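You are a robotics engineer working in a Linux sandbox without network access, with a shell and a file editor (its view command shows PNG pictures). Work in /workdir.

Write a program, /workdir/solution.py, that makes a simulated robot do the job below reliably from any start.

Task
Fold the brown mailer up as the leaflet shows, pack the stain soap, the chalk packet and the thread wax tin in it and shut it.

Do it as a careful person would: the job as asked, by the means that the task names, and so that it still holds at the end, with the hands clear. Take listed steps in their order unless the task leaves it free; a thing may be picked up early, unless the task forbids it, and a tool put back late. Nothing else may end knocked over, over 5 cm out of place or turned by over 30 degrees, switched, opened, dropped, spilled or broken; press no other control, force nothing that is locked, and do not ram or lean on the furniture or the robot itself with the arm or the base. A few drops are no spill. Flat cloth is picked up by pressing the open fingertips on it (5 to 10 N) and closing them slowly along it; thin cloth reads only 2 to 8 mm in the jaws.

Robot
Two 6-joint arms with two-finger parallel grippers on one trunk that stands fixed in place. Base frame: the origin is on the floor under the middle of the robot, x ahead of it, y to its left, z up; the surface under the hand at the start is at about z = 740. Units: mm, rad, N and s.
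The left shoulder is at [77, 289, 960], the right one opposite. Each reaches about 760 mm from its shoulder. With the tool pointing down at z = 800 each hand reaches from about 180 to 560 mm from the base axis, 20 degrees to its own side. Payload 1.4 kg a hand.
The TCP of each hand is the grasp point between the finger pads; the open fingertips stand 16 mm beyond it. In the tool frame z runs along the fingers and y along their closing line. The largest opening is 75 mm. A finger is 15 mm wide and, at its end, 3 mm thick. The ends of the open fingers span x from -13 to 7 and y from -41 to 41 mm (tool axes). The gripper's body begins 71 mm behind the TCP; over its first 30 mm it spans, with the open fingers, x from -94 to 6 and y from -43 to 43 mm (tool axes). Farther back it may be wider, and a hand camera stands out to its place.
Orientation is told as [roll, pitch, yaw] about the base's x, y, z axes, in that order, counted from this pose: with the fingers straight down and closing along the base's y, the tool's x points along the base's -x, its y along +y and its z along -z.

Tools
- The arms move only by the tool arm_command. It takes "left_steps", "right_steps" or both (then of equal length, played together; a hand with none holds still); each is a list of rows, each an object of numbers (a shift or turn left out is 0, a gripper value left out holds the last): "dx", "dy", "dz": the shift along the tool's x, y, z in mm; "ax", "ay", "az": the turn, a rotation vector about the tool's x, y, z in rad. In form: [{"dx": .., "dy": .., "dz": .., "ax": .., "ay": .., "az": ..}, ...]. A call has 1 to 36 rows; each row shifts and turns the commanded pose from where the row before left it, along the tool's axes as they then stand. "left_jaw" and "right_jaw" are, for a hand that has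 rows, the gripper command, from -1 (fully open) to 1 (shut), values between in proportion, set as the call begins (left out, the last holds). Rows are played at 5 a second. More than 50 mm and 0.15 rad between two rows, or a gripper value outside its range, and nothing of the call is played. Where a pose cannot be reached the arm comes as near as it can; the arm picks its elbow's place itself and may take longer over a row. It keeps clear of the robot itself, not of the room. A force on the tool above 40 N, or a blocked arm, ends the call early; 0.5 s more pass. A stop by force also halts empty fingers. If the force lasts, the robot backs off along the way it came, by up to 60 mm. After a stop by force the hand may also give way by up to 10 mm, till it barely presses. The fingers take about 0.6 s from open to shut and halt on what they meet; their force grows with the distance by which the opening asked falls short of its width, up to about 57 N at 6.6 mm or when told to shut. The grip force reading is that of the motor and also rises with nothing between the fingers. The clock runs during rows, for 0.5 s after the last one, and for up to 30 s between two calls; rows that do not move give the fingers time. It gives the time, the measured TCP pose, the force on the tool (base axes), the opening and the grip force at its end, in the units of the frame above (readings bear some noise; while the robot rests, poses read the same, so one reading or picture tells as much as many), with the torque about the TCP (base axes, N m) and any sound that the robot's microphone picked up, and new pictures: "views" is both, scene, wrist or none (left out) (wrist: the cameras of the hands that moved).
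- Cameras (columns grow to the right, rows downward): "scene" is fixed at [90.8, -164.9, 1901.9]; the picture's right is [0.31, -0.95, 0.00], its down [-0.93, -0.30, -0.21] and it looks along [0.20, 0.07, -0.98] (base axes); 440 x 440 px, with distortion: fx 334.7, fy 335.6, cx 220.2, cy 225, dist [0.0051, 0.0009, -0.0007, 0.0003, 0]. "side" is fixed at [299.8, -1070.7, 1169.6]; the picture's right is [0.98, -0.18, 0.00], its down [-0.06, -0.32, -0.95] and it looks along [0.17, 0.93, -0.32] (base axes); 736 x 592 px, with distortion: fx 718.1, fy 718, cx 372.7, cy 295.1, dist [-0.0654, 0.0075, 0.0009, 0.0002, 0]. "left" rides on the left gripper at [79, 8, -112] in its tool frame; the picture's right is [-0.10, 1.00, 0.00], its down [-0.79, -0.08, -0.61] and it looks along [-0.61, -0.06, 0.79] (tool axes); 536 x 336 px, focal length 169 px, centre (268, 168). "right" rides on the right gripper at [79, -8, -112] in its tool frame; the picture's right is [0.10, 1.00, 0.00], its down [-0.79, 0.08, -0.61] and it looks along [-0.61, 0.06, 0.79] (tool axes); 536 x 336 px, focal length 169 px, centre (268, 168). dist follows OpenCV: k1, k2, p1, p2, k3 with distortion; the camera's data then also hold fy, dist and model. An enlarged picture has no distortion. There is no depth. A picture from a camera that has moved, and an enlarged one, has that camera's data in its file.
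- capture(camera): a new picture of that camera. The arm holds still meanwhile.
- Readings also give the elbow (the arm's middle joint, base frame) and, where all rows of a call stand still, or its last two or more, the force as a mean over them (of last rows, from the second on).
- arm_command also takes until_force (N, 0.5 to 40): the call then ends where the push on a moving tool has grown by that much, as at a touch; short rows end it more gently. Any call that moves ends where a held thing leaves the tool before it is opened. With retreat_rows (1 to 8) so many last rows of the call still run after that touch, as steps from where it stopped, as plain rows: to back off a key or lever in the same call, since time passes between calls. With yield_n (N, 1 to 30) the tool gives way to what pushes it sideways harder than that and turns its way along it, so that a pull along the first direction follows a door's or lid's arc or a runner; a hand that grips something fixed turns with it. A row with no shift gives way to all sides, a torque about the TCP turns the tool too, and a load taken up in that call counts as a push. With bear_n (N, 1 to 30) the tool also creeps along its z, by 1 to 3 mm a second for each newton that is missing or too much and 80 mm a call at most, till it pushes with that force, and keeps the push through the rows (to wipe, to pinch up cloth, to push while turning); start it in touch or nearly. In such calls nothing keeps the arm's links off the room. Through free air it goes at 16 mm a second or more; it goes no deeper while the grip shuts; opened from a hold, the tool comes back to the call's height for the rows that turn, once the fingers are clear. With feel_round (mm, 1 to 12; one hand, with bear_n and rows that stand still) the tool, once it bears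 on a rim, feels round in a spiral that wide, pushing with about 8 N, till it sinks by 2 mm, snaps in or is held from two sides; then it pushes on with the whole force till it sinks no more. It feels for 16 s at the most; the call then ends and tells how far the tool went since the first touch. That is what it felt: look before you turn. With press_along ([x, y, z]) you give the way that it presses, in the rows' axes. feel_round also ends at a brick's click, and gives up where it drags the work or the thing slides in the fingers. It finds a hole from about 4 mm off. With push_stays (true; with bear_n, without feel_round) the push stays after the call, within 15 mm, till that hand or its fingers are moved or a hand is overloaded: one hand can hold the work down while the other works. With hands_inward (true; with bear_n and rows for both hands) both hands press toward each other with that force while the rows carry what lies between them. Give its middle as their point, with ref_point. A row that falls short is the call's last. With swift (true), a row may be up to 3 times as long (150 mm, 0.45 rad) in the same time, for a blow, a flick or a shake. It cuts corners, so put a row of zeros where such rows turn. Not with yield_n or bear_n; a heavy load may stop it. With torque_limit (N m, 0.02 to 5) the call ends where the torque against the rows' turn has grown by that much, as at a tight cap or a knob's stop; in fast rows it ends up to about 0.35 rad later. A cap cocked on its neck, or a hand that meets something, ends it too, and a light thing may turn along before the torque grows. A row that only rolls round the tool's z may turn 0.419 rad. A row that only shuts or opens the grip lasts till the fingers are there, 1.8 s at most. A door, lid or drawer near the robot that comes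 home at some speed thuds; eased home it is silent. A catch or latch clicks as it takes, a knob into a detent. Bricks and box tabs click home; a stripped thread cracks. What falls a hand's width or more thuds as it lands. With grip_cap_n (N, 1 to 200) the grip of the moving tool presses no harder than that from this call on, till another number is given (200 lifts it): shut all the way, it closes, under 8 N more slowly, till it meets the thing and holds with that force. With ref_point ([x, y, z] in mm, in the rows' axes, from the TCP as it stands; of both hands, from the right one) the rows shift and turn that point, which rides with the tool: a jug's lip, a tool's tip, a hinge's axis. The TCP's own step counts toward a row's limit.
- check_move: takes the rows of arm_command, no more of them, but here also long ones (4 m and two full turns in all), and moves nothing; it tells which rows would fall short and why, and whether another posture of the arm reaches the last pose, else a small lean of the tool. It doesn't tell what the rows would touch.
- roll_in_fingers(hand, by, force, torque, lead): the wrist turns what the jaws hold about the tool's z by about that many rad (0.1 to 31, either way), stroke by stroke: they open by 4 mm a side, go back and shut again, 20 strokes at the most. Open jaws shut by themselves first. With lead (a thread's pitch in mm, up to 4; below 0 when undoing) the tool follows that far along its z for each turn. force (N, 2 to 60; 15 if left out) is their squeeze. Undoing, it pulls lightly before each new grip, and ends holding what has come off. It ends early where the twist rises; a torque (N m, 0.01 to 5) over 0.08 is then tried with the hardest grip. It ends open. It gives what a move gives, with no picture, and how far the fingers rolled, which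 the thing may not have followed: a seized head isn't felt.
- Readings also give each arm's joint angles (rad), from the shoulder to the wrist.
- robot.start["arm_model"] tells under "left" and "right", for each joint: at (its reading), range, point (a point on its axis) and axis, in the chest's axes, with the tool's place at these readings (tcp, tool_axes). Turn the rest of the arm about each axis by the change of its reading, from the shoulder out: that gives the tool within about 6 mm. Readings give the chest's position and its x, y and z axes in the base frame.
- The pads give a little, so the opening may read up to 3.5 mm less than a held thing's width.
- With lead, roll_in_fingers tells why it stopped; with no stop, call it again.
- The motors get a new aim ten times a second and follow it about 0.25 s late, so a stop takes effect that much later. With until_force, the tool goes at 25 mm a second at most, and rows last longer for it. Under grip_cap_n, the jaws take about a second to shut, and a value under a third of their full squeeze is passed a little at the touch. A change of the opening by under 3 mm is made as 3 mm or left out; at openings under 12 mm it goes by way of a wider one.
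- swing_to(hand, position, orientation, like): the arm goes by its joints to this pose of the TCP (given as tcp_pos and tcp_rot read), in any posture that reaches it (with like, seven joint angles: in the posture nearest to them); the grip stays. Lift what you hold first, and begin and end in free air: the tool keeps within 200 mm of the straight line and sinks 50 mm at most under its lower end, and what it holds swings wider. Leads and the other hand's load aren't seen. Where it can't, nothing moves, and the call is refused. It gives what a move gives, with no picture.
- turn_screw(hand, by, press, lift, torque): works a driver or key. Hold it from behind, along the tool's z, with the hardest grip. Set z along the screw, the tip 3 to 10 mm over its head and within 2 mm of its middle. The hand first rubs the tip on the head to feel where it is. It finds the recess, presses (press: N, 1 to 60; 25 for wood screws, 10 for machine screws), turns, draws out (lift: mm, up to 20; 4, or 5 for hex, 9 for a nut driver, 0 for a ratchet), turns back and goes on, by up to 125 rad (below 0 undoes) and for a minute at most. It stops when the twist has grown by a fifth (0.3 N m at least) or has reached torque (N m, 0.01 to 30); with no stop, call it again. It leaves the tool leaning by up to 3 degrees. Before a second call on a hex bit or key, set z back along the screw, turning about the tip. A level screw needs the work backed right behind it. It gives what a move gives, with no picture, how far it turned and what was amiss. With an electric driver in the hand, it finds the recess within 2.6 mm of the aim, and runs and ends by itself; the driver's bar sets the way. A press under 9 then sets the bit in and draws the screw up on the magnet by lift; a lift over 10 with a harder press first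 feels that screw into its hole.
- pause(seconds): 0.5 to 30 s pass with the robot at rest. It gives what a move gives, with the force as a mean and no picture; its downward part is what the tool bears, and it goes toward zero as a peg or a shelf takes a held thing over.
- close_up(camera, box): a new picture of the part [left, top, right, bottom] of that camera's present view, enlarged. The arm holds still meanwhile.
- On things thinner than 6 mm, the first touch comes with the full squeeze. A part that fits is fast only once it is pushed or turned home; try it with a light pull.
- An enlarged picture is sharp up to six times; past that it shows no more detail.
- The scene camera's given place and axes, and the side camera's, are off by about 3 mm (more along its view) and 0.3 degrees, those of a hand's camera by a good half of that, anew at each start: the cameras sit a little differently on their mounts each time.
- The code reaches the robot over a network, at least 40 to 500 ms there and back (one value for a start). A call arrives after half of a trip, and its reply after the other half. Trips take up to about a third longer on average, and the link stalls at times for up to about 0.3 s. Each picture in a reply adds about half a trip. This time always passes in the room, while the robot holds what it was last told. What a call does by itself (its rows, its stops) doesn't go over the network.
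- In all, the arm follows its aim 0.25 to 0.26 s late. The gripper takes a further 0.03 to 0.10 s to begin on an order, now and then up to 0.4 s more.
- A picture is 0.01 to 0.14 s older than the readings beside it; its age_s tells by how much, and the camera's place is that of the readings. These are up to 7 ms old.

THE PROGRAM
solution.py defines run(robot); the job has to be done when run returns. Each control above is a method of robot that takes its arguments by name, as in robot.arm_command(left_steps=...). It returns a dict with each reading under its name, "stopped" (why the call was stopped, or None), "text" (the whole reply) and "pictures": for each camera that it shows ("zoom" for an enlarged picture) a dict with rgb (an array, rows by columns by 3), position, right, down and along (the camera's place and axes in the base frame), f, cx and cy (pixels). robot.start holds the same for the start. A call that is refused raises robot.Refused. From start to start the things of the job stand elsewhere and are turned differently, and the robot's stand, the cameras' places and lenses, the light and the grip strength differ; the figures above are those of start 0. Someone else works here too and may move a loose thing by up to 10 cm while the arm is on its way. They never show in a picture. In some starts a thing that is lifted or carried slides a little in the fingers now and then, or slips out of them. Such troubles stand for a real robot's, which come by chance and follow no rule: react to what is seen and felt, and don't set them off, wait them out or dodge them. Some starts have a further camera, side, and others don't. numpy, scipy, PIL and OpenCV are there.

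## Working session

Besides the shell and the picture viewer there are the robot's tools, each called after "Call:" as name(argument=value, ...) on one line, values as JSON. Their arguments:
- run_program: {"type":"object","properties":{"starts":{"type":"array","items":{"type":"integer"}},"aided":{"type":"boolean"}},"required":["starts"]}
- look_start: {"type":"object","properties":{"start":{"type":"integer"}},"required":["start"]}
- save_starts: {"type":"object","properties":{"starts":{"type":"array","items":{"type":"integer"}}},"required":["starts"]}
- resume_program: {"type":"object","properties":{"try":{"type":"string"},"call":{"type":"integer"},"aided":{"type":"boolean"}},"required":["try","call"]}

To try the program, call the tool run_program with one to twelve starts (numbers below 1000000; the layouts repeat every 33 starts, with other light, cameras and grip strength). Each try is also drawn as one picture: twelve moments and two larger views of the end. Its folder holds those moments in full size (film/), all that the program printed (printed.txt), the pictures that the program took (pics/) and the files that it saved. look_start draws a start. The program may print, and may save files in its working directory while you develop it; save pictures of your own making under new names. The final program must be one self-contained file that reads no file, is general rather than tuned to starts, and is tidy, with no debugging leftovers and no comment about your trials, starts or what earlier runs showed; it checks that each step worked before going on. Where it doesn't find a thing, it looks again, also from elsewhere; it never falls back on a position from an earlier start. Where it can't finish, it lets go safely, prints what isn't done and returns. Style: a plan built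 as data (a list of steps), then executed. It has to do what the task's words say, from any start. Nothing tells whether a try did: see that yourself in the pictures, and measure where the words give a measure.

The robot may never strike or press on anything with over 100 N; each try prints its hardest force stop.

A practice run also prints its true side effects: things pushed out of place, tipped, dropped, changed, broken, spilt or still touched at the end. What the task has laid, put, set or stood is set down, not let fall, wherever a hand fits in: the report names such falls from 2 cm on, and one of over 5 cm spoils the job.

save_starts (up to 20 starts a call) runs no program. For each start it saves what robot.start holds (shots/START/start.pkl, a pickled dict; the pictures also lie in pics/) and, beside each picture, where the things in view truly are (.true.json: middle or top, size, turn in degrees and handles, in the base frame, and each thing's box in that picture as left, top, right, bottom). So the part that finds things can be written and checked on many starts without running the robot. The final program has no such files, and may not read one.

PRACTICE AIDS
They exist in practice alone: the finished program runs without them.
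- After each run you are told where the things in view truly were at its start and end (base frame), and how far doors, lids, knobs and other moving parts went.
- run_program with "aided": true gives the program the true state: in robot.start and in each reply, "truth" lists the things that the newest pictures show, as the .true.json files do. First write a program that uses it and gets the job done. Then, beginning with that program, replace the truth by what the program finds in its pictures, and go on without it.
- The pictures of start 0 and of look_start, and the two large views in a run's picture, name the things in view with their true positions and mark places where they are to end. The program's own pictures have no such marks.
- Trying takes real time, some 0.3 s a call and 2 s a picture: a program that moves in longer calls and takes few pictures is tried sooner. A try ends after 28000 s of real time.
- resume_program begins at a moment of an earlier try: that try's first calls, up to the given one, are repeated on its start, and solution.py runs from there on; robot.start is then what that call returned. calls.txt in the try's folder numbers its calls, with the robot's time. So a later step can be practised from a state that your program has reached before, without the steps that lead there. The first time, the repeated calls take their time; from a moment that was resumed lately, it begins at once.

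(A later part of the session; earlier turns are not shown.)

```bash
cd /workdir && sed -n 1560,2030p solution.py
```

```text
        body.move({hand: [edge(0, -4, 7), edge(1, 0, 7), edge(4, 0.7, 7), edge(12, 1.4, 6.5), edge(30, 1.6, 6)]}, 8)
        body.move({hand: [edge(30, 0, 1), edge(15, 0, 0, 5), edge(3, 0, 0, 15)]}, 12)
    body.move({hand: [face(first - 2, depth=depth).shifted(3.5 * Z) for depth in (-20, 0, 24)] + [face(first + 7, 0.5, 2)]}, 6)
    body.move({hand: [face(a, 1.6, 0.5) for a in spaced(first + 10, 108, 7)]}, 7)
    body.robot.pause(seconds=15)
    body.move({hand: [face(a) for a in range(102, 41, -6)] + [face(42, depth=-30).shifted(20 * Z)]})
    work.shape.update(floor=58, back=58)
    work.withdraw("left")


def crease_front(work):
    """Pinch the front wall in the air and turn it upright, so that the table bends the floor towards it."""
    if work.shape["floor"] + work.shape["front"] < 35:
        crease_back(work)
        work.look()
    body, hand, floor, first = work.body, "right", work.shape["floor"], work.shape["front"]

    def pinch(floor, front, back=0, force=0):
        r = turn(X, 90 - floor - front) @ pointing(32, 0, -X)
        return work.tip(work.panel("front", {"floor": floor, "front": front})((48, -104, 1.5)) - back * r[:, 2], r, force=-force * Z)

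    body.travel({hand: [pinch(floor, first, 80)]}, jaws={hand: 60})
    body.follow(hand, [pinch(floor, first, back) for back in (45, 15, 0)], 15)
    work.pinch(hand, "front wall")
    body.move({hand: [pinch(floor * (1 - t), first + (85 - first) * t, force=7 * t) for t in spaced(0, 1, 0.1)]
               + [pinch(0, 104, force=7)]}, 10)
    body.robot.pause(seconds=5)
    body.move({hand: [pinch(0, 60, force=2)]}, 10)
    work.shape.update(floor=0, front=58)
    work.withdraw(hand, 70, 50)


def fold_front(work):
    """Bend the raised front wall far over."""
    body, hand, finger, first = work.body, "right", vec(0, -20, 0), work.shape["front"]

    def face(angle, across=0, inward=0, off=0):
        r = pointing(-8, np.interp(angle, (45, 85), (40, 25)), -X)
        return work.against("front", (42, -116, -off), {"front": angle}, r, finger, across, inward)

    start = face(first, off=14)
    work.hold("left", (-12, 16), pointing(14, -25, -X), 18)
    body.travel({hand: [start.shifted(-70 * start.pose.r[:, 2])]}, jaws={hand: 40})
    body.follow(hand, [start, face(first, off=4)] + [face(a, min(4.3, (a - first) / 8), 1.5) for a in spaced(first + 8, 148, 10)], 8)
    body.robot.pause(seconds=15)
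    body.move({hand: [face(a) for a in range(140, 59, -10)]}, 10)
    work.shape.update(floor=0, front=83)
    for h in (hand, "left"):
        work.withdraw(h)


def fold_back(work):
    """Bend the raised back wall far over. The fingertips begin on the lid and slide down to the wall, so as not to bend the lid."""
    body, hand, first, lid = work.body, "left", work.shape["back"], work.shape["lid"]

    def face(back, across=0, inward=0, off=2, height=36):
        r = pointing(*along(back + lid, [(60, 46, -56), (150, 24, -22)]), -X)
        angles = {"back": back, "lid": lid + max(height, 0) * across / 18}
        return work.against("lid" if height > 0 else "back", (20, 130 + height, -off), angles, r, across=across, inward=inward)

    work.hold("right", (218, 0), pointing(0, 40, -Y), 15)
    body.travel({hand: [work.tip((-160, 320, 190), pointing(40, -20, -X)), work.tip((-10, 250, 110), pointing(50, -48, -X))]},
                jaws={hand: 0})
    body.move({hand: [face(first - 10, off=25, height=45), face(first - 5, off=8)]}, 30)
    body.move({hand: [face(a, np.interp(a - first, (0, 40), (0.5, 2.7)), 1) for a in spaced(first, 110, 10)]}, 10)
    body.follow(hand, [face(a, across, 1.5, height=height) for a, across, height in
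                       ((118, 2.8, 24), (127, 3.2, 12), (135, 3.8, 2), (142, 4.4, -4), (147, 5, -5))])
    body.robot.pause(seconds=15)
    body.move({hand: [face(a, height=np.interp(a, (100, 150), (36, -5))) for a in range(140, 69, -10)]
               + [face(70, off=30, height=40), work.tip((-30, 230, 140), pointing(45, -38, -X))]}, 20)
    work.shape["back"] = 85
    body.travel({hand: [work.tip((-200, 260, 200), pointing(25, -5, -X))]})
    work.withdraw("right")


def shift_mailer(work, goal):
    """Take the mailer by its front wall and slide it to a place, unless it stands there."""
    if close_to(work.box, goal, 25, 8):
        return
    body, path, first = work.body, slide_path(work.box, goal, wrap(goal.yaw - work.box.yaw)), work.shape["front"]
    for front, lean, hand in product((np.clip(87, first, first + 15), first, first + 18), (12, 25, 38, 0, -15), HANDS):
        s = side(hand)
        spot = work.panel("front", {"front": (first + front) / 2})((45 * s, -100, 1.5))
        grip = Pose(spot, turn(X, 90 - front) @ pointing(lean, 0, -X))
        over = grip * Pose(-90 * Z)
        gate = natural(hand, work.box((205 * s, -20, 215)))
        way_in = [gate] * int(work.where(hand)[1] > -40) + [work.box * over]
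        way_out = goal * Pose((170 * s, -85, 150), grip.r)
        if min(map(work.arms[hand].slack, way_in + [box * grip for box in path[::3]] + [goal * over, way_out])) > 5:
            break
    else:
        raise Failed("the mailer's front wall is out of reach")
    work.park(ASIDE, [other(hand)])
    body.travel({hand: map(Waypoint, way_in)}, jaws={hand: 50})
    body.follow(hand, [Waypoint(work.box * grip * Pose(-back * Z)) for back in (45, 15, 0)], 15)
    work.pinch(hand, "front wall", rest=5, grip_cap_n=25)
    body.move({hand: [Waypoint(box * grip, -2 * Z) for box in path]}, 12)
    work.box = goal
    work.withdraw(hand, 70, 44)
    body.move({hand: [Waypoint(way_out)]})
    work.look()
    if not close_to(work.box, goal, 22, 6):
        raise Failed("the mailer has not come to its place")


def place_askew(work):
    goal = raising_place(work.table)
    if work.shape["front"] > RAISED[0]:
        shift_mailer(work, goal)
    elif work.shape["floor"] < FLAT[1] and not close_to(work.box, goal, 25, 8):
        slide_blank(work)


def place_square(work):
    if not work.latched or work.shape["lid"] < 20:
        shift_mailer(work, working_place(work.table))


EAR_IN = (79, 104)
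# an ear's angle, and the hand's lean and camera for it
EAR_HANDS = {"back": [(-6, -48, -2, -80), (35, -48, 15, -105), (80, -46, 32, -130), (145, -45, 40, -150)],
             "front": [(-6, -28, 24, -160), (35, -30, 22, -165), (80, -35, 12, -160), (145, -42, 2, -168)]}


def fold_ear(work, hand, wall):
    """Sweep an ear in, pushing low down so that its wall is not tipped."""
    body, s, name = work.body, side(hand), f"{hand} {wall} ear"
    spot = (144 * s, 75.5) if wall == "back" else (147 * s, -75.5)

    def face(angle, across=0, off=6):
        return work.against(name, (*spot, -off), {name: angle}, leaning(hand, *along(angle, EAR_HANDS[wall])), across=across)

    first = work.shape[name]
    start = face(first, off=20)
    body.move({hand: [start.shifted(work.box.r @ (50 * s, 0, 25))]}, 40, jaws={hand: 0})
    body.follow(hand, [start, face(first, off=13), face(first, 0.3)]
                + [face(a, np.interp(a, (40, 110), (1.2, 1.6))) for a in spaced(first + 12, 150, 10.5)])
    body.robot.pause(seconds=6)
    end = face(75, off=22)
    body.move({hand: [face(a) for a in range(150, 79, -10)] + [end, end.shifted(-50 * end.pose.r[:, 2])]}, 15)
    work.shape[name] = 89


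def fold_ears(work, hand):
    s, holder = side(hand), other(hand)
    gates = {"back": work.tip((260 * s, -20, 120), leaning(hand, -40, 0)),
             "front": work.tip((200 * s, -90, 120), leaning(hand, -25, 22, -150))}
    walls = [wall for wall in gates if work.shape[f"{hand} {wall} ear"] < EAR_IN[0]]
    if not walls:
        return
    if holder in work.latched:
        work.pinch_front(holder, 19)
    else:
        work.hold(holder, (-155 * s, -10), leaning(hand, 31, 7, -60))
    for wall in walls:
        work.body.travel({hand: [gates[wall]]}, jaws={hand: 0})
        fold_ear(work, hand, wall)
    work.body.travel({hand: [work.tip((260 * s, -20, 140), leaning(hand, -31, 7, -120))]})
    work.withdraw(holder, opening=44 * (holder in work.latched))


def stand_back_wall(work, hand):
    """Stand the back wall upright by pressing one of its ears down. Returns the way out again."""
    body, s, slant, first = work.body, side(hand), leaning(hand, -22, 28, -170), work.shape["back"]

    def ear(back, force=0, above=0):
        return work.tip(work.panel(f"{hand} back ear", {"back": back})((129 * s, 126.6 + above, 1.5)), slant, force=-force * Z)

    gate = work.tip((190 * s, -20, 130), slant)
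    body.travel({hand: [gate, ear(first, above=35)]}, jaws={hand: 0})
    body.follow(hand, [ear(first, above=20), ear(first, above=10)])
    body.move({hand: [ear(first)] + [ear(92, force) for force in range(1, 15)]}, 1.5, rest=1)
    work.shape["back"] = 87
    return {hand: [ear(90), ear(90, above=25), gate]}


def curl_flap(work, hand):
    """Lift a side flap by its edge, get the fingertips under it and raise it till it arches over the ears."""
    body, s = work.body, side(hand)
    finger, steep, low = vec(0, -20 * s, 0), leaning(hand, -10, 3), leaning(hand, -38, 5)

    def flap(outer, curl):
        return {f"{hand} outer": outer, f"{hand} top": curl / 2, f"{hand} inner": curl / 2}

    def edge(outer, curl, across, inward, off=0):
        return work.against(f"{hand} inner", (s * (246 + off), -8, 0), flap(outer, curl), steep, finger, across, inward)

    def face(outer, curl, opening):
        x, y, *lean = along(outer + curl, [(30, 234, -10, -38, 7), (60, 229, -10, -36, 15), (130, 222, 12, -42, 42)])
        return work.against(f"{hand} inner", (x * s, y, outer / 10 - 12), flap(outer, curl), leaning(hand, *lean),
                            (0, s * opening / 2, 0), 1.4)

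    body.travel({hand: [work.tip((270 * s, -8, 70), steep, finger)]}, jaws={hand: 40})
    if work.panel(f"{hand} inner")((246 * s, 0, 0))[2] < 15 and work.catch(hand, (246 * s, -8), -s * X, steep, finger):
        body.move({hand: [edge(0, 0, -4, 8), edge(0, 0, -1, 8)]})
        body.move({hand: [edge(*row) for row in ((1, 2, 0.5, 7), (3, 6, 1, 7), (6, 12, 1.3, 6.5), (9, 22, 1.5, 6),
                                                 (11, 35, 1.5, 5.5), (12, 50, 1.5, 5))]}, 4)
        body.move({hand: [edge(12, 50, 0, 1.5), edge(7, 36, 0, 0.5, 3), edge(3, 22, 0, 0, 10), edge(0, 15, 0, 0, 25)]}, 10)
    body.move({hand: [work.tip((275 * s, -10, 17), low)]}, 15, jaws={hand: 0})
    body.follow(hand, [work.tip((255 * s, -10, 9), low), work.tip((238 * s, -10, 9), low, force=-s * X)])
    for row in ((8, 22, 0), (18, 28, 0), (30, 33, 15), (45, 36, 32), (60, 38, 48), (75, 40, 60)):
        body.follow(hand, [face(*row)], jaws={hand: row[2]})


# the inner fingertip's place, the opening, the hand's lean and its push while it rolls a flap down
ROLL = [(77, 108, 60, -48, 1), (66, 105, 60, -43, 2), (59, 98, 60, -34, 3), (55, 88, 59, -27, 4), (54, 74, 57, -21, 4.5),
        (57, 59, 52, -16, 4.5), (63, 46, 45, -10, 3.5), (64, 34, 44, -4, 2), (66, 27, 41, -2, 2)]


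def roll_side(work, hand):
    """Curl a side flap over the ears, squeeze it shut low down and press its tabs home with the palm.

    The tabs go home only while the back wall stands between about 85 and 91 degrees. Till one side is latched, the other
    hand therefore takes that wall slowly through this range while the palm presses.
    """
    body, s, arm, helper = work.body, side(hand), work.arms[hand], other(hand)

    def astride(x, z, opening, lean=0, force=0):
        return work.tip((s * x, 15, z), leaning(hand, lean, 43), (0, s * opening / 2, 0), -force * Z)

    def palm(force):
        return work.tip((100 * s, -47, 76), leaning(hand, 0, 43), (6, 0, -87), -force * Z)

    def squeeze():
        body.move({hand: [astride(78, 27, 28)]}, jaws={hand: 28}, rest=2)
        body.move({hand: [astride(94, 23, 9)]}, 6, jaws={hand: 0}, rest=5)
        if not 6 < arm.width < 12:
            raise Failed(f"the {hand} side wall does not fold shut")
        body.move({hand: [Waypoint(arm.pose(), -4 * Z)]}, 3, rest=1)

    def press(opening):
        body.grip(hand, opening, rest=5)
        body.move({hand: [palm(6), palm(19)]}, 6, rest=8)

    def seat_tabs(opening):
        press(opening)
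        way_out = None if body.clicks or work.latched else stand_back_wall(work, helper)
        if not body.clicks:
            body.move({hand: [palm(2)]})
            squeeze()
            press(opening)
        body.move({hand: [palm(2)]})
        if way_out:
            body.move(way_out)

    if hand in work.latched:
        return
    raised = work.shape[f"{hand} outer"] > 30
    if not raised:
        fold_ears(work, hand)
    if not work.latched:
        way_out = stand_back_wall(work, helper)
        slipped = work.where(helper)[2] < 52
        body.move(way_out)
        if slipped:
            work.look()
    work.pinch_front(helper, 19)
    if raised:
        body.travel({hand: [astride(220, 150, 60, -45), astride(200, 88, 60, -56)]}, jaws={hand: 60})
        body.follow(hand, [astride(x, z, 60, -56) for x, z in ((178, 86), (156, 87), (136, 91), (116, 97), (96, 103))])
    else:
        curl_flap(work, hand)
    work.shape.update({f"{hand} outer": 50, f"{hand} top": 30, f"{hand} inner": 45})
    body.clicks = 0
    for row in ROLL:
        body.follow(hand, [astride(*row)], jaws={hand: row[2]})
        if np.linalg.norm(arm.pose().p - arm.goal.p) > 24:
            raise Failed(f"the {hand} side flap has jammed between the fingers")
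    body.move({helper: [work.on_front(helper, 87, 9)]})
    try:
        squeeze()
        work.withdraw(helper, 60, 44)
        for opening in (9.6, 10.2, 9.2, 10.6, 9.8):
            seat_tabs(opening)
            if body.clicks:
                break
    finally:
        if body.clicks:
            work.latched.add(hand)
    if hand not in work.latched:
        work.pinch_front(helper, 12)
        for row in ROLL[::-1]:
            body.move({hand: [astride(*row[:4])]}, 10, jaws={hand: row[2]})
        body.move({hand: [astride(150, 130, 60, -45)]}, 10)
        raise Failed(f"the {hand} side wall's tabs have not clicked home")
    body.move({hand: [palm(20)]}, jaws={hand: 14}, rest=12)
    work.withdraw(hand, 80, 44)


def hold_lid(work, hand, lid):
    """Pinch the lid across the tuck's crease, set it at an angle and press the mailer on the table by it."""
    body, s, first = work.body, side(hand), work.shape["lid"]

    def at(angle, back=0, force=0):
        pose = work.panel("lid", {"lid": angle})
        r = turn(X, max(angle, 2)) @ leaning(hand, -42, 0, 0)
        return work.tip(pose((s * (45 + back), 240 + back, 1.5)), r, force=-force * Z)

    away = at(lid, 70).shifted(work.box.r @ (60 * s, -20, 0))
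    body.travel({hand: [away, at(first, 68)]}, jaws={hand: 75})
    body.follow(hand, [at(first, back) for back in (55, 25, 0)], 15)
    body.move({hand: [at(lid)]}, 4, jaws={hand: 0})
    work.pinch(hand, "lid")
    body.move({hand: [at(lid, force=8)]})
    return {hand: [at(lid - 5, 68), away]}


def fold_wing(work, hand):
    """Sweep a wing in with shut fingertips, then pinch it against the lid."""
    body, s, name, lid = work.body, side(hand), f"{hand} wing", 6

    def face(angle, opening=0, force=0, off=2):
        r = pointing(-55 * s, np.interp(angle, (0, 60, 130), (6, 4, -2)), Z)
        finger = (0, -np.sign(r[1, 1]) * opening / 2, 0)
        return work.against(name, (136 * s, 202.6, -off), {name: angle, "lid": lid}, r, finger, force)

    first, gate = work.shape[name], work.tip((230 * s, 0, 170), pointing(-45 * s, 5, Z))
    start = face(first, off=22)
    way_out = hold_lid(work, other(hand), lid)
    body.travel({hand: [gate, start.shifted(work.box.r @ (50 * s, 0, 10))]}, jaws={hand: 0})
    body.follow(hand, [start, face(first, off=10), face(first, 0, 1)] + [face(a, 0, 2.5) for a in spaced(first, 75, 15)[1:]])
    for opening in (20, 40, 58):
        body.move({hand: [face(75, opening, 2.5)]}, jaws={hand: opening})
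    for angle, opening in ((90, 56), (105, 50), (120, 42), (135, 35), (150, 27)):
        body.follow(hand, [face(angle, opening, 2.5 * np.sin(np.radians(angle)))], jaws={hand: opening})
    body.move({hand: [face(166, 12, off=0)]}, jaws={hand: 12}, rest=5)
    for angle, opening in ((150, 30), (130, 44), (105, 58)):
        body.move({hand: [face(angle, opening, off=4)]}, jaws={hand: opening})
    end = face(85, 58, off=10)
    body.move({hand: [end, end.shifted(work.box.r @ (70 * s, -10, 20))]})
    work.shape.update({name: 92, "lid": 2})
    body.travel({hand: [gate]})
    body.move({other(hand): [Waypoint(work.arms[other(hand)].goal)]})
    body.grip(other(hand), 60)
    body.move(way_out)


def fold_tuck(work, hand):
    """Pinch the tuck from above and turn it to a right angle."""
    body, first = work.body, work.shape["lid"]

    def pinch(lid, tuck, height=30, torque=0):
        pose = work.panel("tuck", {"lid": lid, "tuck": tuck})
        way = work.tip(pose((45 * side(hand), 250 + height, 1.5)), pose.r @ turn(X, -90) @ leaning(hand, -15, 0, 0))
        return Waypoint(way.pose, torque=work.box.r @ X * torque)

    astride = [pinch(first, 30, height).shifted(work.box.r @ (0, 12, 5)) for height in (100, 80, 55, 32)]
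    body.travel({hand: astride[:1]})
    body.follow(hand, astride[1:])
    body.move({hand: [pinch(first, 30)]}, jaws={hand: 0})
    work.pinch(hand, "tuck")
    body.move({hand: [pinch(np.interp(t, (30, 100), (first, -20)), t, torque=250) for t in range(40, 101, 10)]})
    body.move({hand: [pinch(np.interp(t, (50, 100), (first, -20)), t) for t in range(100, 49, -10)]})
    body.grip(hand, 40)
    body.move({hand: [pinch(first, 50, 60), pinch(first, 50, 95)]})
    work.shape.update(lid=max(first, -2), tuck=42)


# the lid's and the tuck's angles on the tuck's way inside the front wall
TUCK_IN = [(2, 50), (5, 62), (9, 74), (14, 84), (20, 92), (26, 99),
           (28, 100), (34, 105), (40, 110), (47, 114), (54, 117), (59, 117), (64, 116), (68, 113)]


def shut_lid(work, hand):
    """Bring the lid down by its tuck, steer the tuck inside the front wall with a finger each side of its crease, and press."""
    body, depth = work.body, 39
    work.hold_side(other(hand))
    body.travel({hand: [work.tip((200 * side(hand), -10, 250), leaning(hand, -20, 35, -60))]}, jaws={hand: 70})
    if work.shape["tuck"] < 30:
        fold_tuck(work, hand)
    first, bent = work.shape["lid"], work.shape["tuck"] + 6

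    def push(lid, tuck, force=True, depth=depth, off=1, lean=None):
        pose = work.panel("tuck", {"lid": lid, "tuck": tuck})
        across, bend = force * np.interp(tuck, (50, 100), (0, 240)) / depth, np.radians(tuck)
        down = (force * np.interp(lid - first, (-8, 30), (30, 210)) - across * (depth + 119 * np.cos(bend))) / (119 * np.sin(bend))
        return work.tip(pose((0, 250 + depth, -off)), leaning(hand, -15, lean or 23, 0), (0, 31 * side(hand), 0),
                        pose.r @ (0, max(down, -0.6 * across), across))

    def cage(lid, tuck):
        flap, cover = (work.panel(name, {"lid": lid, "tuck": tuck}) for name in ("tuck", "lid"))
        r = leaning(hand, -12, np.interp(lid, (26, 47, 68), (14, 22, 34)), 0)
        point, normal, closing = flap((0, 250 + depth, 0)), cover.r[:, 2], -side(hand) * r[:, 1]
        opening = (cover((0, 200, 0)) - point) @ normal / (closing @ normal)
        lever = cover.inverse()(point + opening * closing)[1] - 130.6
        force = 200 / depth * (flap.r[:, 2] - normal * 119 * np.cos(np.radians(tuck)) / lever)
        return work.tip(point, r, (0, side(hand) * opening / 2, 0), force), opening

    def top(lid, opening, lean, force):
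        return work.against("lid", (0, 217, 0), {"lid": lid}, leaning(hand, -12, lean, 0), (0, -side(hand) * opening / 2, 0), force)

    if first < 66:
        body.travel({hand: [push(first, bent, False, 80, 16 + first, 38)]}, jaws={hand: 60})
        body.follow(hand, [push(first, bent, False, *row) for row in ((60, 16, 33), (depth, 13, 26), (depth, 5))]
                    + [push(max(lid, first + lid / 8), max(tuck, bent)) for lid, tuck in TUCK_IN[:6]])
        for waypoint, opening in [cage(lid, tuck) for lid, tuck in TUCK_IN[6:] if lid > first + 3]:
            body.follow(hand, [waypoint], jaws={hand: opening})
        for row in ((69, 44, 30, 3.5), (70, 54, 22, 3.5), (71, 66, 20, 4)):
            body.move({hand: [top(*row)]}, jaws={hand: row[1]})
    else:
        body.travel({hand: [top(first, 66, 20, 0).shifted(50 * Z)]}, jaws={hand: 66})
    body.follow(hand, [top(lid, 66, 20, 4.5) for lid in (76, 81, 86, 90)])
    body.move({hand: [top(90, 66, 20, 10)]}, rest=3)
    work.shape.update(lid=90, tuck=90)
    for h in (hand, other(hand)):
        work.withdraw(h, 70)


# ---------------------------------------------------------------- the plan
# `angles` are the ranges in which creases must be seen after a step; `ready` sees to the mailer's place before it.

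Step = namedtuple("Step", "name action arguments angles ready", defaults=((), {}, None))
FLAT, RAISED, UPRIGHT, BENT, SQUARE, SHUT = (-5, 8), (42, 102), (77, 102), (70, 120), (85, 103), (88.5, 103)
EARS = {h: {f"{h} back ear": EAR_IN, f"{h} front ear": EAR_IN} for h in HANDS}
ROLLED = {h: {f"{h} outer": SQUARE, f"{h} top": BENT, f"{h} inner": BENT, **EARS[h]} for h in HANDS}

PLAN = [
    Step("find the blank", survey),
    *[Step(f"calibrate the {h} arm", calibrate, (h, SIGHTS)) for h in HANDS],
    Step("clear the table round the blank", clear_table),
    Step("slide the blank within reach", slide_blank),
    *[Step(f"refine the {h} arm's calibration", calibrate, (h, CLOSE_SIGHTS), {}, place_askew) for h in HANDS],
    Step("crease the back wall", crease_back, (), {"floor": RAISED, "back": RAISED, "front": (-5, 70)}, place_askew),
    Step("crease the front wall", crease_front, (), {"floor": FLAT, "front": RAISED}),
    Step("fold the front wall up", fold_front, (), {"front": UPRIGHT}, place_askew),
    Step("fold the back wall up", fold_back, (), {"back": UPRIGHT, "lid": (-30, 45)}, place_askew),
    *[Step(f"fold the {h} ears in", fold_ears, (h,), EARS[h], place_square) for h in ("right", "left")],
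    *[Step(f"roll the {h} side wall in", roll_side, (h,), ROLLED[h], place_square) for h in ("right", "left")],
    *[Step(f"pack the {item.name}", pack, (item,), {}, place_square) for item in ITEMS],
    Step("make way for the tuck", clear_lane, (), {}, place_square),
    *[Step(f"fold the {h} wing", fold_wing, (h,), {f"{h} wing": SQUARE}, place_square) for h in ("right", "left")],
    Step("fold the tuck and shut the lid", shut_lid, ("right",), {"lid": SHUT, "tuck": BENT}, place_square),
]


def amiss(work, step):
    """Look at the mailer; what is not as the step asks."""
    work.look(*step.angles)
    faults = [f"the {name} stands at {work.shape[name]:.0f} degrees" for name, (low, high) in step.angles.items()
              if not low <= work.shape[name] <= high]
    return faults + [f"the {h} tabs are not home" for h in HANDS if f"{h} inner" in step.angles and h not in work.latched]


def attempt(work, step):
    """Carry out one step and check it. Returns whether it was done.

    After a trouble the step is begun anew; after several it is enough that the mailer looks as the step asks.
    """
    for again in range(6):
        try:
            if again and work.table and not amiss(work, step) and step.angles and again > 2:
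                return True
            if step.ready:
                step.ready(work)
            step.action(work, *step.arguments)
            if step.angles and (faults := amiss(work, step)):
                raise Failed(" and ".join(faults))
            return True
        except (Failed, work.body.robot.Refused) as trouble:
            print(f"Trouble at '{step.name}': {trouble}.")
            work.let_go()
    return False


def run(robot):
    work = Work(robot)
    for index, step in enumerate(PLAN):
        if not attempt(work, step):
            print("Not done:", "; ".join(step.name for step in PLAN[index:]))
            return
    print("The mailer is folded, packed and shut.")
```

Call:
run_program(starts=[94,95,96,97,132,133,134,135,136,137,138,172], aided=false)

```text
start 94: the program ran to its end; ended at 1269 s after 739 calls; force stops 0; side effects: none; picture: runs/150_start94/film.png
truly, at the start (base frame, mm): brown mailer middle [389.0, -210.0, 741.0], turned 141.0 degrees; stain soap middle [411.0, 41.0, 749.0], turned -168.0 degrees; brown mailer inside top [387.0, -213.0, 743.0], turned 141.0 degrees; chalk packet middle [504.0, 206.0, 748.0], turned 2.0 degrees; thread wax tin middle [469.0, -541.0, 748.0], turned 55.0 degrees; brown mailer back wall middle [328.0, -284.0, 741.0], turned to -0.0 degrees (shut 90.0, open 0.0); brown mailer lid middle [268.0, -357.0, 741.0], turned to -0.0 degrees (shut 90.0, open 0.0); brown mailer left lid wing middle [359.0, -432.0, 741.0], turned to 0.0 degrees (shut 90.0, open 0.0); brown mailer left back ear middle [428.0, -364.0, 741.0], turned to 0.0 degrees (shut 90.0, open 0.0); brown mailer right lid wing middle [177.0, -282.0, 741.0], turned to 0.0 degrees (shut 90.0,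 open 0.0); brown mailer right back ear middle [231.0, -202.0, 741.0], turned to 0.0 degrees (shut 90.0, open 0.0); brown mailer tuck flap middle [211.0, -427.0, 741.0], turned to -0.0 degrees (shut 90.0, open 0.0); brown mailer left outer wall middle [496.0, -298.0, 741.0], turned to 0.0 degrees (shut 90.0, open 0.0); brown mailer right outer wall middle [283.0, -122.0, 741.0], turned to 0.0 degrees (shut 90.0, open 0.0); brown mailer left wall top middle [525.0, -322.0, 741.0], turned to 0.0 degrees (shut 90.0, open 0.0); brown mailer right wall top middle [253.0, -98.0, 741.0], turned to 0.0 degrees (shut 90.0, open 0.0)
truly, at the end (base frame, mm): brown mailer middle [380.0, -6.0, 741.0], turned -87.0 degrees; stain soap middle [382.0, 53.0, 752.0], turned 179.0 degrees; brown mailer inside top [384.0, -6.0, 743.0], turned -87.0 degrees; chalk packet middle [364.0, -8.0, 751.0], turned -87.0 degrees; thread wax tin middle [409.0, -61.0, 751.0], turned 87.0 degrees; brown mailer left wall top middle [376.0, 94.0, 811.0], turned to 90.3 degrees (shut 90.0, open 0.0); brown mailer right wall top middle [385.0, -106.0, 811.0], turned to 89.8 degrees (shut 90.0, open 0.0); brown mailer left front ear middle [342.0, 92.0, 775.0], turned to 89.5 degrees (shut 90.0, open 0.0); brown mailer right front ear middle [351.0, -108.0, 775.0], turned to 89.5 degrees (shut 90.0, open 0.0); brown mailer left outer wall middle [376.0, 97.0, 776.0], turned to 89.6 degrees (shut 90.0, open 0.0); brown mailer left lid wing middle [377.0, 86.0, 782.0], turned to 90.0 degrees (shut 90.0, open 0.0); brown mailer left inner wall middle [376.0, 90.0, 776.0], turned to 89.1 degrees (shut 90.0, open 0.0); brown mailer right outer wall middle [385.0, -109.0, 776.0], turned to 89.6 degrees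 (shut 90.0, open 0.0); brown mailer right lid wing middle [386.0, -98.0, 782.0], turned to 90.3 degrees (shut 90.0, open 0.0); brown mailer right inner wall middle [385.0, -102.0, 777.0], turned to 89.6 degrees (shut 90.0, open 0.0); brown mailer left back ear middle [409.0, 95.0, 774.0], turned to 89.6 degrees (shut 90.0, open 0.0)
truly, parts that move: brown mailer back wall turns from 90 (shut) to 0 (open) degrees: -0 at the start, -0.1 to 145.3 on the way, 90.8 at the end; brown mailer lid turns from 90 (shut) to 0 (open) degrees: -0 at the start, -11.1 to 91.4 on the way, 91.4 at the end; brown mailer left lid wing turns from 90 (shut) to 0 (open) degrees: 0 at the start, 0 to 168.5 on the way, 90 at the end; brown mailer left back ear turns from 90 (shut) to 0 (open) degrees: 0 at the start, -21.2 to 162.8 on the way, 89.6 at the end; brown mailer right lid wing turns from 90 (shut) to 0 (open) degrees: 0 at the start, 0 to 169.9 on the way, 90.3 at the end; brown mailer right back ear turns from 90 (shut) to 0 (open) degrees: 0 at the start, -21.2 to 151.6 on the way, 89.6 at the end; brown mailer tuck flap turns from 90 (shut) to 0 (open) degrees: -0 at the start, -0.1 to 113 on the way, 88.2 at the end; brown mailer left outer wall turns from 90 (shut) to 0 (open) degrees: 0 at the start, -0.1 to 90.4 on the way, 89.6 at the end
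Trouble at 'clear the table round the blank': the chalk packet is not between the fingers.
Trouble at 'fold the left ears in': the left front ear stands at 70 degrees.
The mailer is folded, packed and shut.

start 95: the program ran to its end; ended at 1394 s after 797 calls; force stops 0; side effects: none; picture: runs/150_start95/film.png
truly, at the start (base frame, mm): brown mailer middle [472.0, 50.0, 741.0], turned -177.0 degrees; stain soap middle [282.0, 207.0, 749.0], turned 7.0 degrees; brown mailer inside top [472.0, 46.0, 743.0], turned -177.0 degrees; chalk packet middle [607.0, 304.0, 748.0], turned 103.0 degrees; thread wax tin middle [374.0, -365.0, 748.0], turned 36.0 degrees; brown mailer right front ear middle [340.0, 138.0, 741.0], turned to -0.0 degrees (shut 90.0, open 0.0); brown mailer front wall middle [467.0, 145.0, 741.0], turned to 0.0 degrees (shut 90.0, open 0.0); brown mailer right outer wall middle [334.0, 43.0, 741.0], turned to 0.0 degrees (shut 90.0, open 0.0); brown mailer right lid wing middle [363.0, -147.0, 741.0], turned to 0.0 degrees (shut 90.0, open 0.0); brown mailer right wall top middle [296.0, 42.0, 741.0], turned to 0.0 degrees (shut 90.0, open 0.0); brown mailer right back ear middle [349.0, -51.0, 741.0], turned to 0.0 degrees (shut 90.0, open 0.0); brown mailer right inner wall middle [259.0, 40.0, 741.0], turned to 0.0 degrees (shut 90.0, open 0.0); brown mailer lid middle [480.0, -141.0, 741.0], turned to -0.0 degrees (shut 90.0, open 0.0); brown mailer back wall middle [476.0, -47.0, 741.0], turned to -0.0 degrees (shut 90.0, open 0.0); brown mailer tuck flap middle [484.0, -231.0, 741.0], turned to -0.0 degrees (shut 90.0, open 0.0); brown mailer left front ear middle [595.0, 150.0, 741.0], turned to -0.0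 degrees (shut 90.0, open 0.0)
truly, at the end (base frame, mm): brown mailer middle [385.0, 20.0, 741.0], turned -91.0 degrees; stain soap middle [390.0, 81.0, 752.0], turned -4.0 degrees; brown mailer inside top [389.0, 20.0, 743.0], turned -91.0 degrees; chalk packet middle [366.0, 21.0, 751.0], turned 89.0 degrees; thread wax tin middle [412.0, -34.0, 751.0], turned 47.0 degrees; brown mailer left wall top middle [387.0, 120.0, 811.0], turned to 90.1 degrees (shut 90.0, open 0.0); brown mailer right wall top middle [383.0, -80.0, 811.0], turned to 87.7 degrees (shut 90.0, open 0.0); brown mailer left front ear middle [353.0, 121.0, 775.0], turned to 89.5 degrees (shut 90.0, open 0.0); brown mailer left outer wall middle [388.0, 124.0, 776.0], turned to 89.6 degrees (shut 90.0, open 0.0); brown mailer left lid wing middle [388.0, 112.0, 782.0], turned to 90.0 degrees (shut 90.0, open 0.0); brown mailer right front ear middle [349.0, -79.0, 775.0], turned to 89.5 degrees (shut 90.0, open 0.0); brown mailer left inner wall middle [387.0, 116.0, 777.0], turned to 89.3 degrees (shut 90.0, open 0.0); brown mailer right outer wall middle [383.0, -83.0, 776.0], turned to 89.6 degrees (shut 90.0, open 0.0); brown mailer right lid wing middle [384.0, -72.0, 782.0], turned to 89.9 degrees (shut 90.0, open 0.0); brown mailer right inner wall middle [383.0, -76.0, 777.0], turned to 91.7 degrees (shut 90.0, open 0.0); brown mailer left back ear middle [421.0, 120.0, 774.0], turned to 89.6 degrees (shut 90.0, open 0.0)
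truly, parts that move: brown mailer right front ear turns from 90 (shut) to 0 (open) degrees: -0 at the start, -14.8 to 155.9 on the way, 89.5 at the end; brown mailer front wall turns from 90 (shut) to 0 (open) degrees: 0 at the start, -1.6 to 142.1 on the way, 89.3 at the end; brown mailer right outer wall turns from 90 (shut) to 0 (open) degrees: 0 at the start, -0.1 to 90.4 on the way, 89.6 at the end; brown mailer right lid wing turns from 90 (shut) to 0 (open) degrees: 0 at the start, -0.1 to 168.8 on the way, 89.9 at the end; brown mailer right wall top turns from 90 (shut) to 0 (open) degrees: 0 at the start, -0.5 to 98.4 on the way, 87.7 at the end; brown mailer right back ear turns from 90 (shut) to 0 (open) degrees: 0 at the start, -23.6 to 151.2 on the way, 89.6 at the end; brown mailer right inner wall turns from 90 (shut) to 0 (open) degrees: 0 at the start, 0 to 114.6 on the way, 91.7 at the end; brown mailer lid turns from 90 (shut) to 0 (open) degrees: -0 at the start, -11.1 to 91.1 on the way, 91.1 at the end
Trouble at 'clear the table round the blank': the left hand cannot reach [530. 395. 829.].
The left hand does not draw back freely: the left hand cannot reach [529. 393. 799.].
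Trouble at 'fold the left ears in': the left front ear stands at 76 degrees.
Trouble at 'roll the right side wall in': the right side wall does not fold shut.
The mailer is folded, packed and shut.

start 96: the program ran to its end; ended at 1320 s after 752 calls; force stops 0; side effects: none; picture: runs/150_start96/film.png
truly, at the start (base frame, mm): brown mailer middle [445.0, -82.0, 741.0], turned 92.0 degrees; stain soap middle [234.0, 212.0, 749.0], turned 75.0 degrees; brown mailer inside top [441.0, -82.0, 743.0], turned 92.0 degrees; chalk packet middle [336.0, 290.0, 748.0], turned 115.0 degrees; thread wax tin middle [323.0, -316.0, 748.0], turned -172.0 degrees; brown mailer right back ear middle [346.0, 43.0, 741.0], turned to 0.0 degrees (shut 90.0, open 0.0); brown mailer right lid wing middle [250.0, 30.0, 741.0], turned to 0.0 degrees (shut 90.0, open 0.0); brown mailer right wall top middle [439.0, 94.0, 741.0], turned to 0.0 degrees (shut 90.0, open 0.0); brown mailer right inner wall middle [438.0, 131.0, 741.0], turned to 0.0 degrees (shut 90.0, open 0.0); brown mailer right outer wall middle [440.0, 56.0, 741.0], turned to 0.0 degrees (shut 90.0, open 0.0); brown mailer lid middle [254.0, -88.0, 741.0], turned to -0.0 degrees (shut 90.0, open 0.0); brown mailer back wall middle [348.0, -85.0, 741.0], turned to -0.0 degrees (shut 90.0, open 0.0); brown mailer tuck flap middle [164.0, -91.0, 741.0], turned to -0.0 degrees (shut 90.0, open 0.0); brown mailer left lid wing middle [257.0, -206.0, 741.0], turned to 0.0 degrees (shut 90.0, open 0.0); brown mailer right front ear middle [535.0, 48.0, 741.0], turned to -0.0 degrees (shut 90.0, open 0.0); brown mailer left back ear middle [354.0, -212.0, 741.0], turned to 0.0 degrees (shut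 90.0, open 0.0)
truly, at the end (base frame, mm): brown mailer middle [376.0, 0.0, 741.0], turned -88.0 degrees; stain soap middle [372.0, 61.0, 752.0], turned -2.0 degrees; brown mailer inside top [380.0, 0.0, 743.0], turned -88.0 degrees; chalk packet middle [363.0, -2.0, 751.0], turned 91.0 degrees; thread wax tin middle [409.0, -53.0, 751.0], turned -166.0 degrees; brown mailer left wall top middle [373.0, 100.0, 810.0], turned to 90.5 degrees (shut 90.0, open 0.0); brown mailer right wall top middle [379.0, -100.0, 811.0], turned to 89.0 degrees (shut 90.0, open 0.0); brown mailer left front ear middle [338.0, 99.0, 775.0], turned to 89.5 degrees (shut 90.0, open 0.0); brown mailer right front ear middle [345.0, -101.0, 775.0], turned to 89.5 degrees (shut 90.0, open 0.0); brown mailer left outer wall middle [372.0, 104.0, 776.0], turned to 89.6 degrees (shut 90.0, open 0.0); brown mailer left lid wing middle [374.0, 92.0, 782.0], turned to 89.8 degrees (shut 90.0, open 0.0); brown mailer right outer wall middle [379.0, -103.0, 776.0], turned to 89.6 degrees (shut 90.0, open 0.0); brown mailer left inner wall middle [373.0, 96.0, 776.0], turned to 88.9 degrees (shut 90.0, open 0.0); brown mailer right lid wing middle [380.0, -92.0, 782.0], turned to 90.4 degrees (shut 90.0, open 0.0); brown mailer right inner wall middle [379.0, -96.0, 777.0], turned to 90.4 degrees (shut 90.0, open 0.0); brown mailer left back ear middle [406.0, 101.0, 774.0], turned to 89.6 degrees (shut 90.0, open 0.0)
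truly, parts that move: brown mailer right back ear turns from 90 (shut) to 0 (open) degrees: 0 at the start, -26.3 to 148.8 on the way, 89.6 at the end; brown mailer right lid wing turns from 90 (shut) to 0 (open) degrees: 0 at the start, 0 to 168.4 on the way, 90.4 at the end; brown mailer right wall top turns from 90 (shut) to 0 (open) degrees: 0 at the start, -0.4 to 99 on the way, 89 at the end; brown mailer right inner wall turns from 90 (shut) to 0 (open) degrees: 0 at the start, 0 to 109.9 on the way, 90.4 at the end; brown mailer right outer wall turns from 90 (shut) to 0 (open) degrees: 0 at the start, -0.1 to 90.4 on the way, 89.6 at the end; brown mailer lid turns from 90 (shut) to 0 (open) degrees: -0 at the start, -10.1 to 91.5 on the way, 91.5 at the end; brown mailer back wall turns from 90 (shut) to 0 (open) degrees: -0 at the start, -0.2 to 147.1 on the way, 90.7 at the end; brown mailer tuck flap turns from 90 (shut) to 0 (open) degrees: -0 at the start, -0 to 121.8 on the way, 88.1 at the end
Trouble at 'fold the left ears in': the left front ear stands at 73 degrees.
The mailer is folded, packed and shut.

start 97: the program ran to its end; ended at 1240 s after 696 calls; force stops 0; side effects: none; picture: runs/150_start97/film.png
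truly, at the start (base frame, mm): brown mailer middle [440.0, -158.0, 741.0], turned 51.0 degrees; stain soap middle [466.0, 312.0, 749.0], turned 175.0 degrees; brown mailer inside top [437.0, -155.0, 743.0], turned 51.0 degrees; chalk packet middle [687.0, -16.0, 748.0], turned 134.0 degrees; thread wax tin middle [420.0, -449.0, 748.0], turned 168.0 degrees; brown mailer left wall top middle [330.0, -295.0, 741.0], turned to 0.0 degrees (shut 90.0, open 0.0); brown mailer left outer wall middle [354.0, -265.0, 741.0], turned to 0.0 degrees (shut 90.0, open 0.0); brown mailer left back ear middle [287.0, -198.0, 741.0], turned to 0.0 degrees (shut 90.0, open 0.0); brown mailer left inner wall middle [307.0, -324.0, 741.0], turned to 0.0 degrees (shut 90.0, open 0.0); brown mailer left front ear middle [434.0, -317.0, 741.0], turned to -0.0 degrees (shut 90.0, open 0.0); brown mailer left lid wing middle [218.0, -130.0, 741.0], turned to 0.0 degrees (shut 90.0, open 0.0); brown mailer back wall middle [365.0, -98.0, 741.0], turned to -0.0 degrees (shut 90.0, open 0.0); brown mailer lid middle [292.0, -39.0, 741.0], turned to -0.0 degrees (shut 90.0, open 0.0); brown mailer front wall middle [515.0, -218.0, 741.0], turned to 0.0 degrees (shut 90.0, open 0.0); brown mailer tuck flap middle [221.0, 18.0, 741.0], turned to -0.0 degrees (shut 90.0, open 0.0); brown mailer right back ear middle [446.0, 1.0, 741.0], turned to 0.0 degrees (shut 90.0, open 0.0)
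truly, at the end (base frame, mm): brown mailer middle [379.0, 5.0, 741.0], turned -89.0 degrees; stain soap middle [381.0, 63.0, 752.0], turned 177.0 degrees; brown mailer inside top [383.0, 5.0, 743.0], turned -89.0 degrees; chalk packet middle [364.0, 1.0, 751.0], turned 91.0 degrees; thread wax tin middle [409.0, -48.0, 751.0], turned -168.0 degrees; brown mailer left wall top middle [376.0, 105.0, 811.0], turned to 89.6 degrees (shut 90.0, open 0.0); brown mailer right wall top middle [381.0, -95.0, 811.0], turned to 89.3 degrees (shut 90.0, open 0.0); brown mailer left front ear middle [342.0, 105.0, 775.0], turned to 89.5 degrees (shut 90.0, open 0.0); brown mailer right front ear middle [347.0, -96.0, 775.0], turned to 89.5 degrees (shut 90.0, open 0.0); brown mailer left outer wall middle [376.0, 109.0, 776.0], turned to 89.6 degrees (shut 90.0, open 0.0); brown mailer left lid wing middle [378.0, 97.0, 782.0], turned to 90.4 degrees (shut 90.0, open 0.0); brown mailer left inner wall middle [376.0, 102.0, 777.0], turned to 89.8 degrees (shut 90.0, open 0.0); brown mailer right outer wall middle [381.0, -98.0, 776.0], turned to 89.6 degrees (shut 90.0, open 0.0); brown mailer right lid wing middle [382.0, -86.0, 782.0], turned to 90.6 degrees (shut 90.0, open 0.0); brown mailer right inner wall middle [381.0, -91.0, 777.0], turned to 90.1 degrees (shut 90.0, open 0.0); brown mailer left back ear middle [410.0, 106.0, 774.0], turned to 89.6 degrees (shut 90.0, open 0.0)
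truly, parts that move: brown mailer left wall top turns from 90 (shut) to 0 (open) degrees: 0 at the start, -0.2 to 98.4 on the way, 89.6 at the end; brown mailer left outer wall turns from 90 (shut) to 0 (open) degrees: 0 at the start, -0.1 to 90.4 on the way, 89.6 at the end; brown mailer left back ear turns from 90 (shut) to 0 (open) degrees: 0 at the start, -24.9 to 157.5 on the way, 89.6 at the end; brown mailer left inner wall turns from 90 (shut) to 0 (open) degrees: 0 at the start, -0.1 to 110.7 on the way, 89.8 at the end; brown mailer left front ear turns from 90 (shut) to 0 (open) degrees: -0 at the start, -15.1 to 153.7 on the way, 89.5 at the end; brown mailer left lid wing turns from 90 (shut) to 0 (open) degrees: 0 at the start, 0 to 168.3 on the way, 90.4 at the end; brown mailer back wall turns from 90 (shut) to 0 (open) degrees: -0 at the start, -0.1 to 146.6 on the way, 90.7 at the end; brown mailer lid turns from 90 (shut) to 0 (open) degrees: -0 at the start, -13.7 to 91.5 on the way, 91.5 at the end
The mailer is folded, packed and shut.

start 132: the program ran to its end; ended at 1237 s after 713 calls; force stops 0; side effects: none; picture: runs/150_start132/film.png
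truly, at the start (base frame, mm): brown mailer middle [279.0, -58.0, 741.0], turned -91.0 degrees; stain soap middle [239.0, 310.0, 749.0], turned 39.0 degrees; brown mailer inside top [283.0, -59.0, 743.0], turned -91.0 degrees; chalk packet middle [567.0, 89.0, 748.0], turned -180.0 degrees; thread wax tin middle [414.0, -346.0, 748.0], turned 39.0 degrees; brown mailer right back ear middle [371.0, -188.0, 741.0], turned to 0.0 degrees (shut 90.0, open 0.0); brown mailer left wall top middle [284.0, 117.0, 741.0], turned to 0.0 degrees (shut 90.0, open 0.0); brown mailer left inner wall middle [285.0, 155.0, 741.0], turned to 0.0 degrees (shut 90.0, open 0.0); brown mailer left outer wall middle [283.0, 80.0, 741.0], turned to 0.0 degrees (shut 90.0, open 0.0); brown mailer right outer wall middle [276.0, -196.0, 741.0], turned to 0.0 degrees (shut 90.0, open 0.0); brown mailer left back ear middle [377.0, 67.0, 741.0], turned to 0.0 degrees (shut 90.0, open 0.0); brown mailer right wall top middle [275.0, -234.0, 741.0], turned to 0.0 degrees (shut 90.0, open 0.0); brown mailer right lid wing middle [467.0, -181.0, 741.0], turned to 0.0 degrees (shut 90.0, open 0.0); brown mailer back wall middle [375.0, -61.0, 741.0], turned to -0.0 degrees (shut 90.0, open 0.0); brown mailer right inner wall middle [274.0, -271.0, 741.0], turned to 0.0 degrees (shut 90.0, open 0.0); brown mailer left front ear middle [188.0, 71.0, 741.0], turned to -0.0 degrees (shut 90.0, open 0.0)
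truly, at the end (base frame, mm): brown mailer middle [395.0, 3.0, 741.0], turned -89.0 degrees; stain soap middle [395.0, 63.0, 752.0], turned 0.0 degrees; brown mailer inside top [399.0, 3.0, 743.0], turned -89.0 degrees; chalk packet middle [380.0, 9.0, 751.0], turned -171.0 degrees; thread wax tin middle [427.0, -50.0, 751.0], turned 49.0 degrees; brown mailer right wall top middle [397.0, -97.0, 811.0], turned to 88.9 degrees (shut 90.0, open 0.0); brown mailer left wall top middle [392.0, 103.0, 810.0], turned to 90.6 degrees (shut 90.0, open 0.0); brown mailer right front ear middle [363.0, -98.0, 775.0], turned to 89.5 degrees (shut 90.0, open 0.0); brown mailer left front ear middle [358.0, 102.0, 775.0], turned to 89.6 degrees (shut 90.0, open 0.0); brown mailer right outer wall middle [397.0, -100.0, 776.0], turned to 89.6 degrees (shut 90.0, open 0.0); brown mailer right lid wing middle [398.0, -89.0, 782.0], turned to 90.0 degrees (shut 90.0, open 0.0); brown mailer left outer wall middle [392.0, 107.0, 776.0], turned to 89.6 degrees (shut 90.0, open 0.0); brown mailer right inner wall middle [397.0, -93.0, 777.0], turned to 90.5 degrees (shut 90.0, open 0.0); brown mailer left lid wing middle [394.0, 95.0, 782.0], turned to 90.5 degrees (shut 90.0, open 0.0); brown mailer left inner wall middle [392.0, 99.0, 776.0], turned to 88.8 degrees (shut 90.0, open 0.0); brown mailer right back ear middle [430.0, -96.0, 774.0], turned to 89.6 degrees (shut 90.0, open 0.0)
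truly, parts that move: brown mailer right back ear turns from 90 (shut) to 0 (open) degrees: 0 at the start, -22.3 to 158 on the way, 89.6 at the end; brown mailer left wall top turns from 90 (shut) to 0 (open) degrees: 0 at the start, 0 to 98.5 on the way, 90.6 at the end; brown mailer left inner wall turns from 90 (shut) to 0 (open) degrees: 0 at the start, -0.1 to 110.8 on the way, 88.8 at the end; brown mailer left outer wall turns from 90 (shut) to 0 (open) degrees: 0 at the start, -0.1 to 90.4 on the way, 89.6 at the end; brown mailer right outer wall turns from 90 (shut) to 0 (open) degrees: 0 at the start, -0.1 to 90.5 on the way, 89.6 at the end; brown mailer left back ear turns from 90 (shut) to 0 (open) degrees: 0 at the start, -22.3 to 153.1 on the way, 89.6 at the end; brown mailer right wall top turns from 90 (shut) to 0 (open) degrees: 0 at the start, -0.5 to 97.8 on the way, 88.9 at the end; brown mailer right lid wing turns from 90 (shut) to 0 (open) degrees: 0 at the start, 0 to 168.3 on the way, 90 at the end
The mailer is folded, packed and shut.

start 133: the program ran to its end; ended at 1466 s after 831 calls; force stops 0; side effects: none; picture: runs/150_start133/film.png
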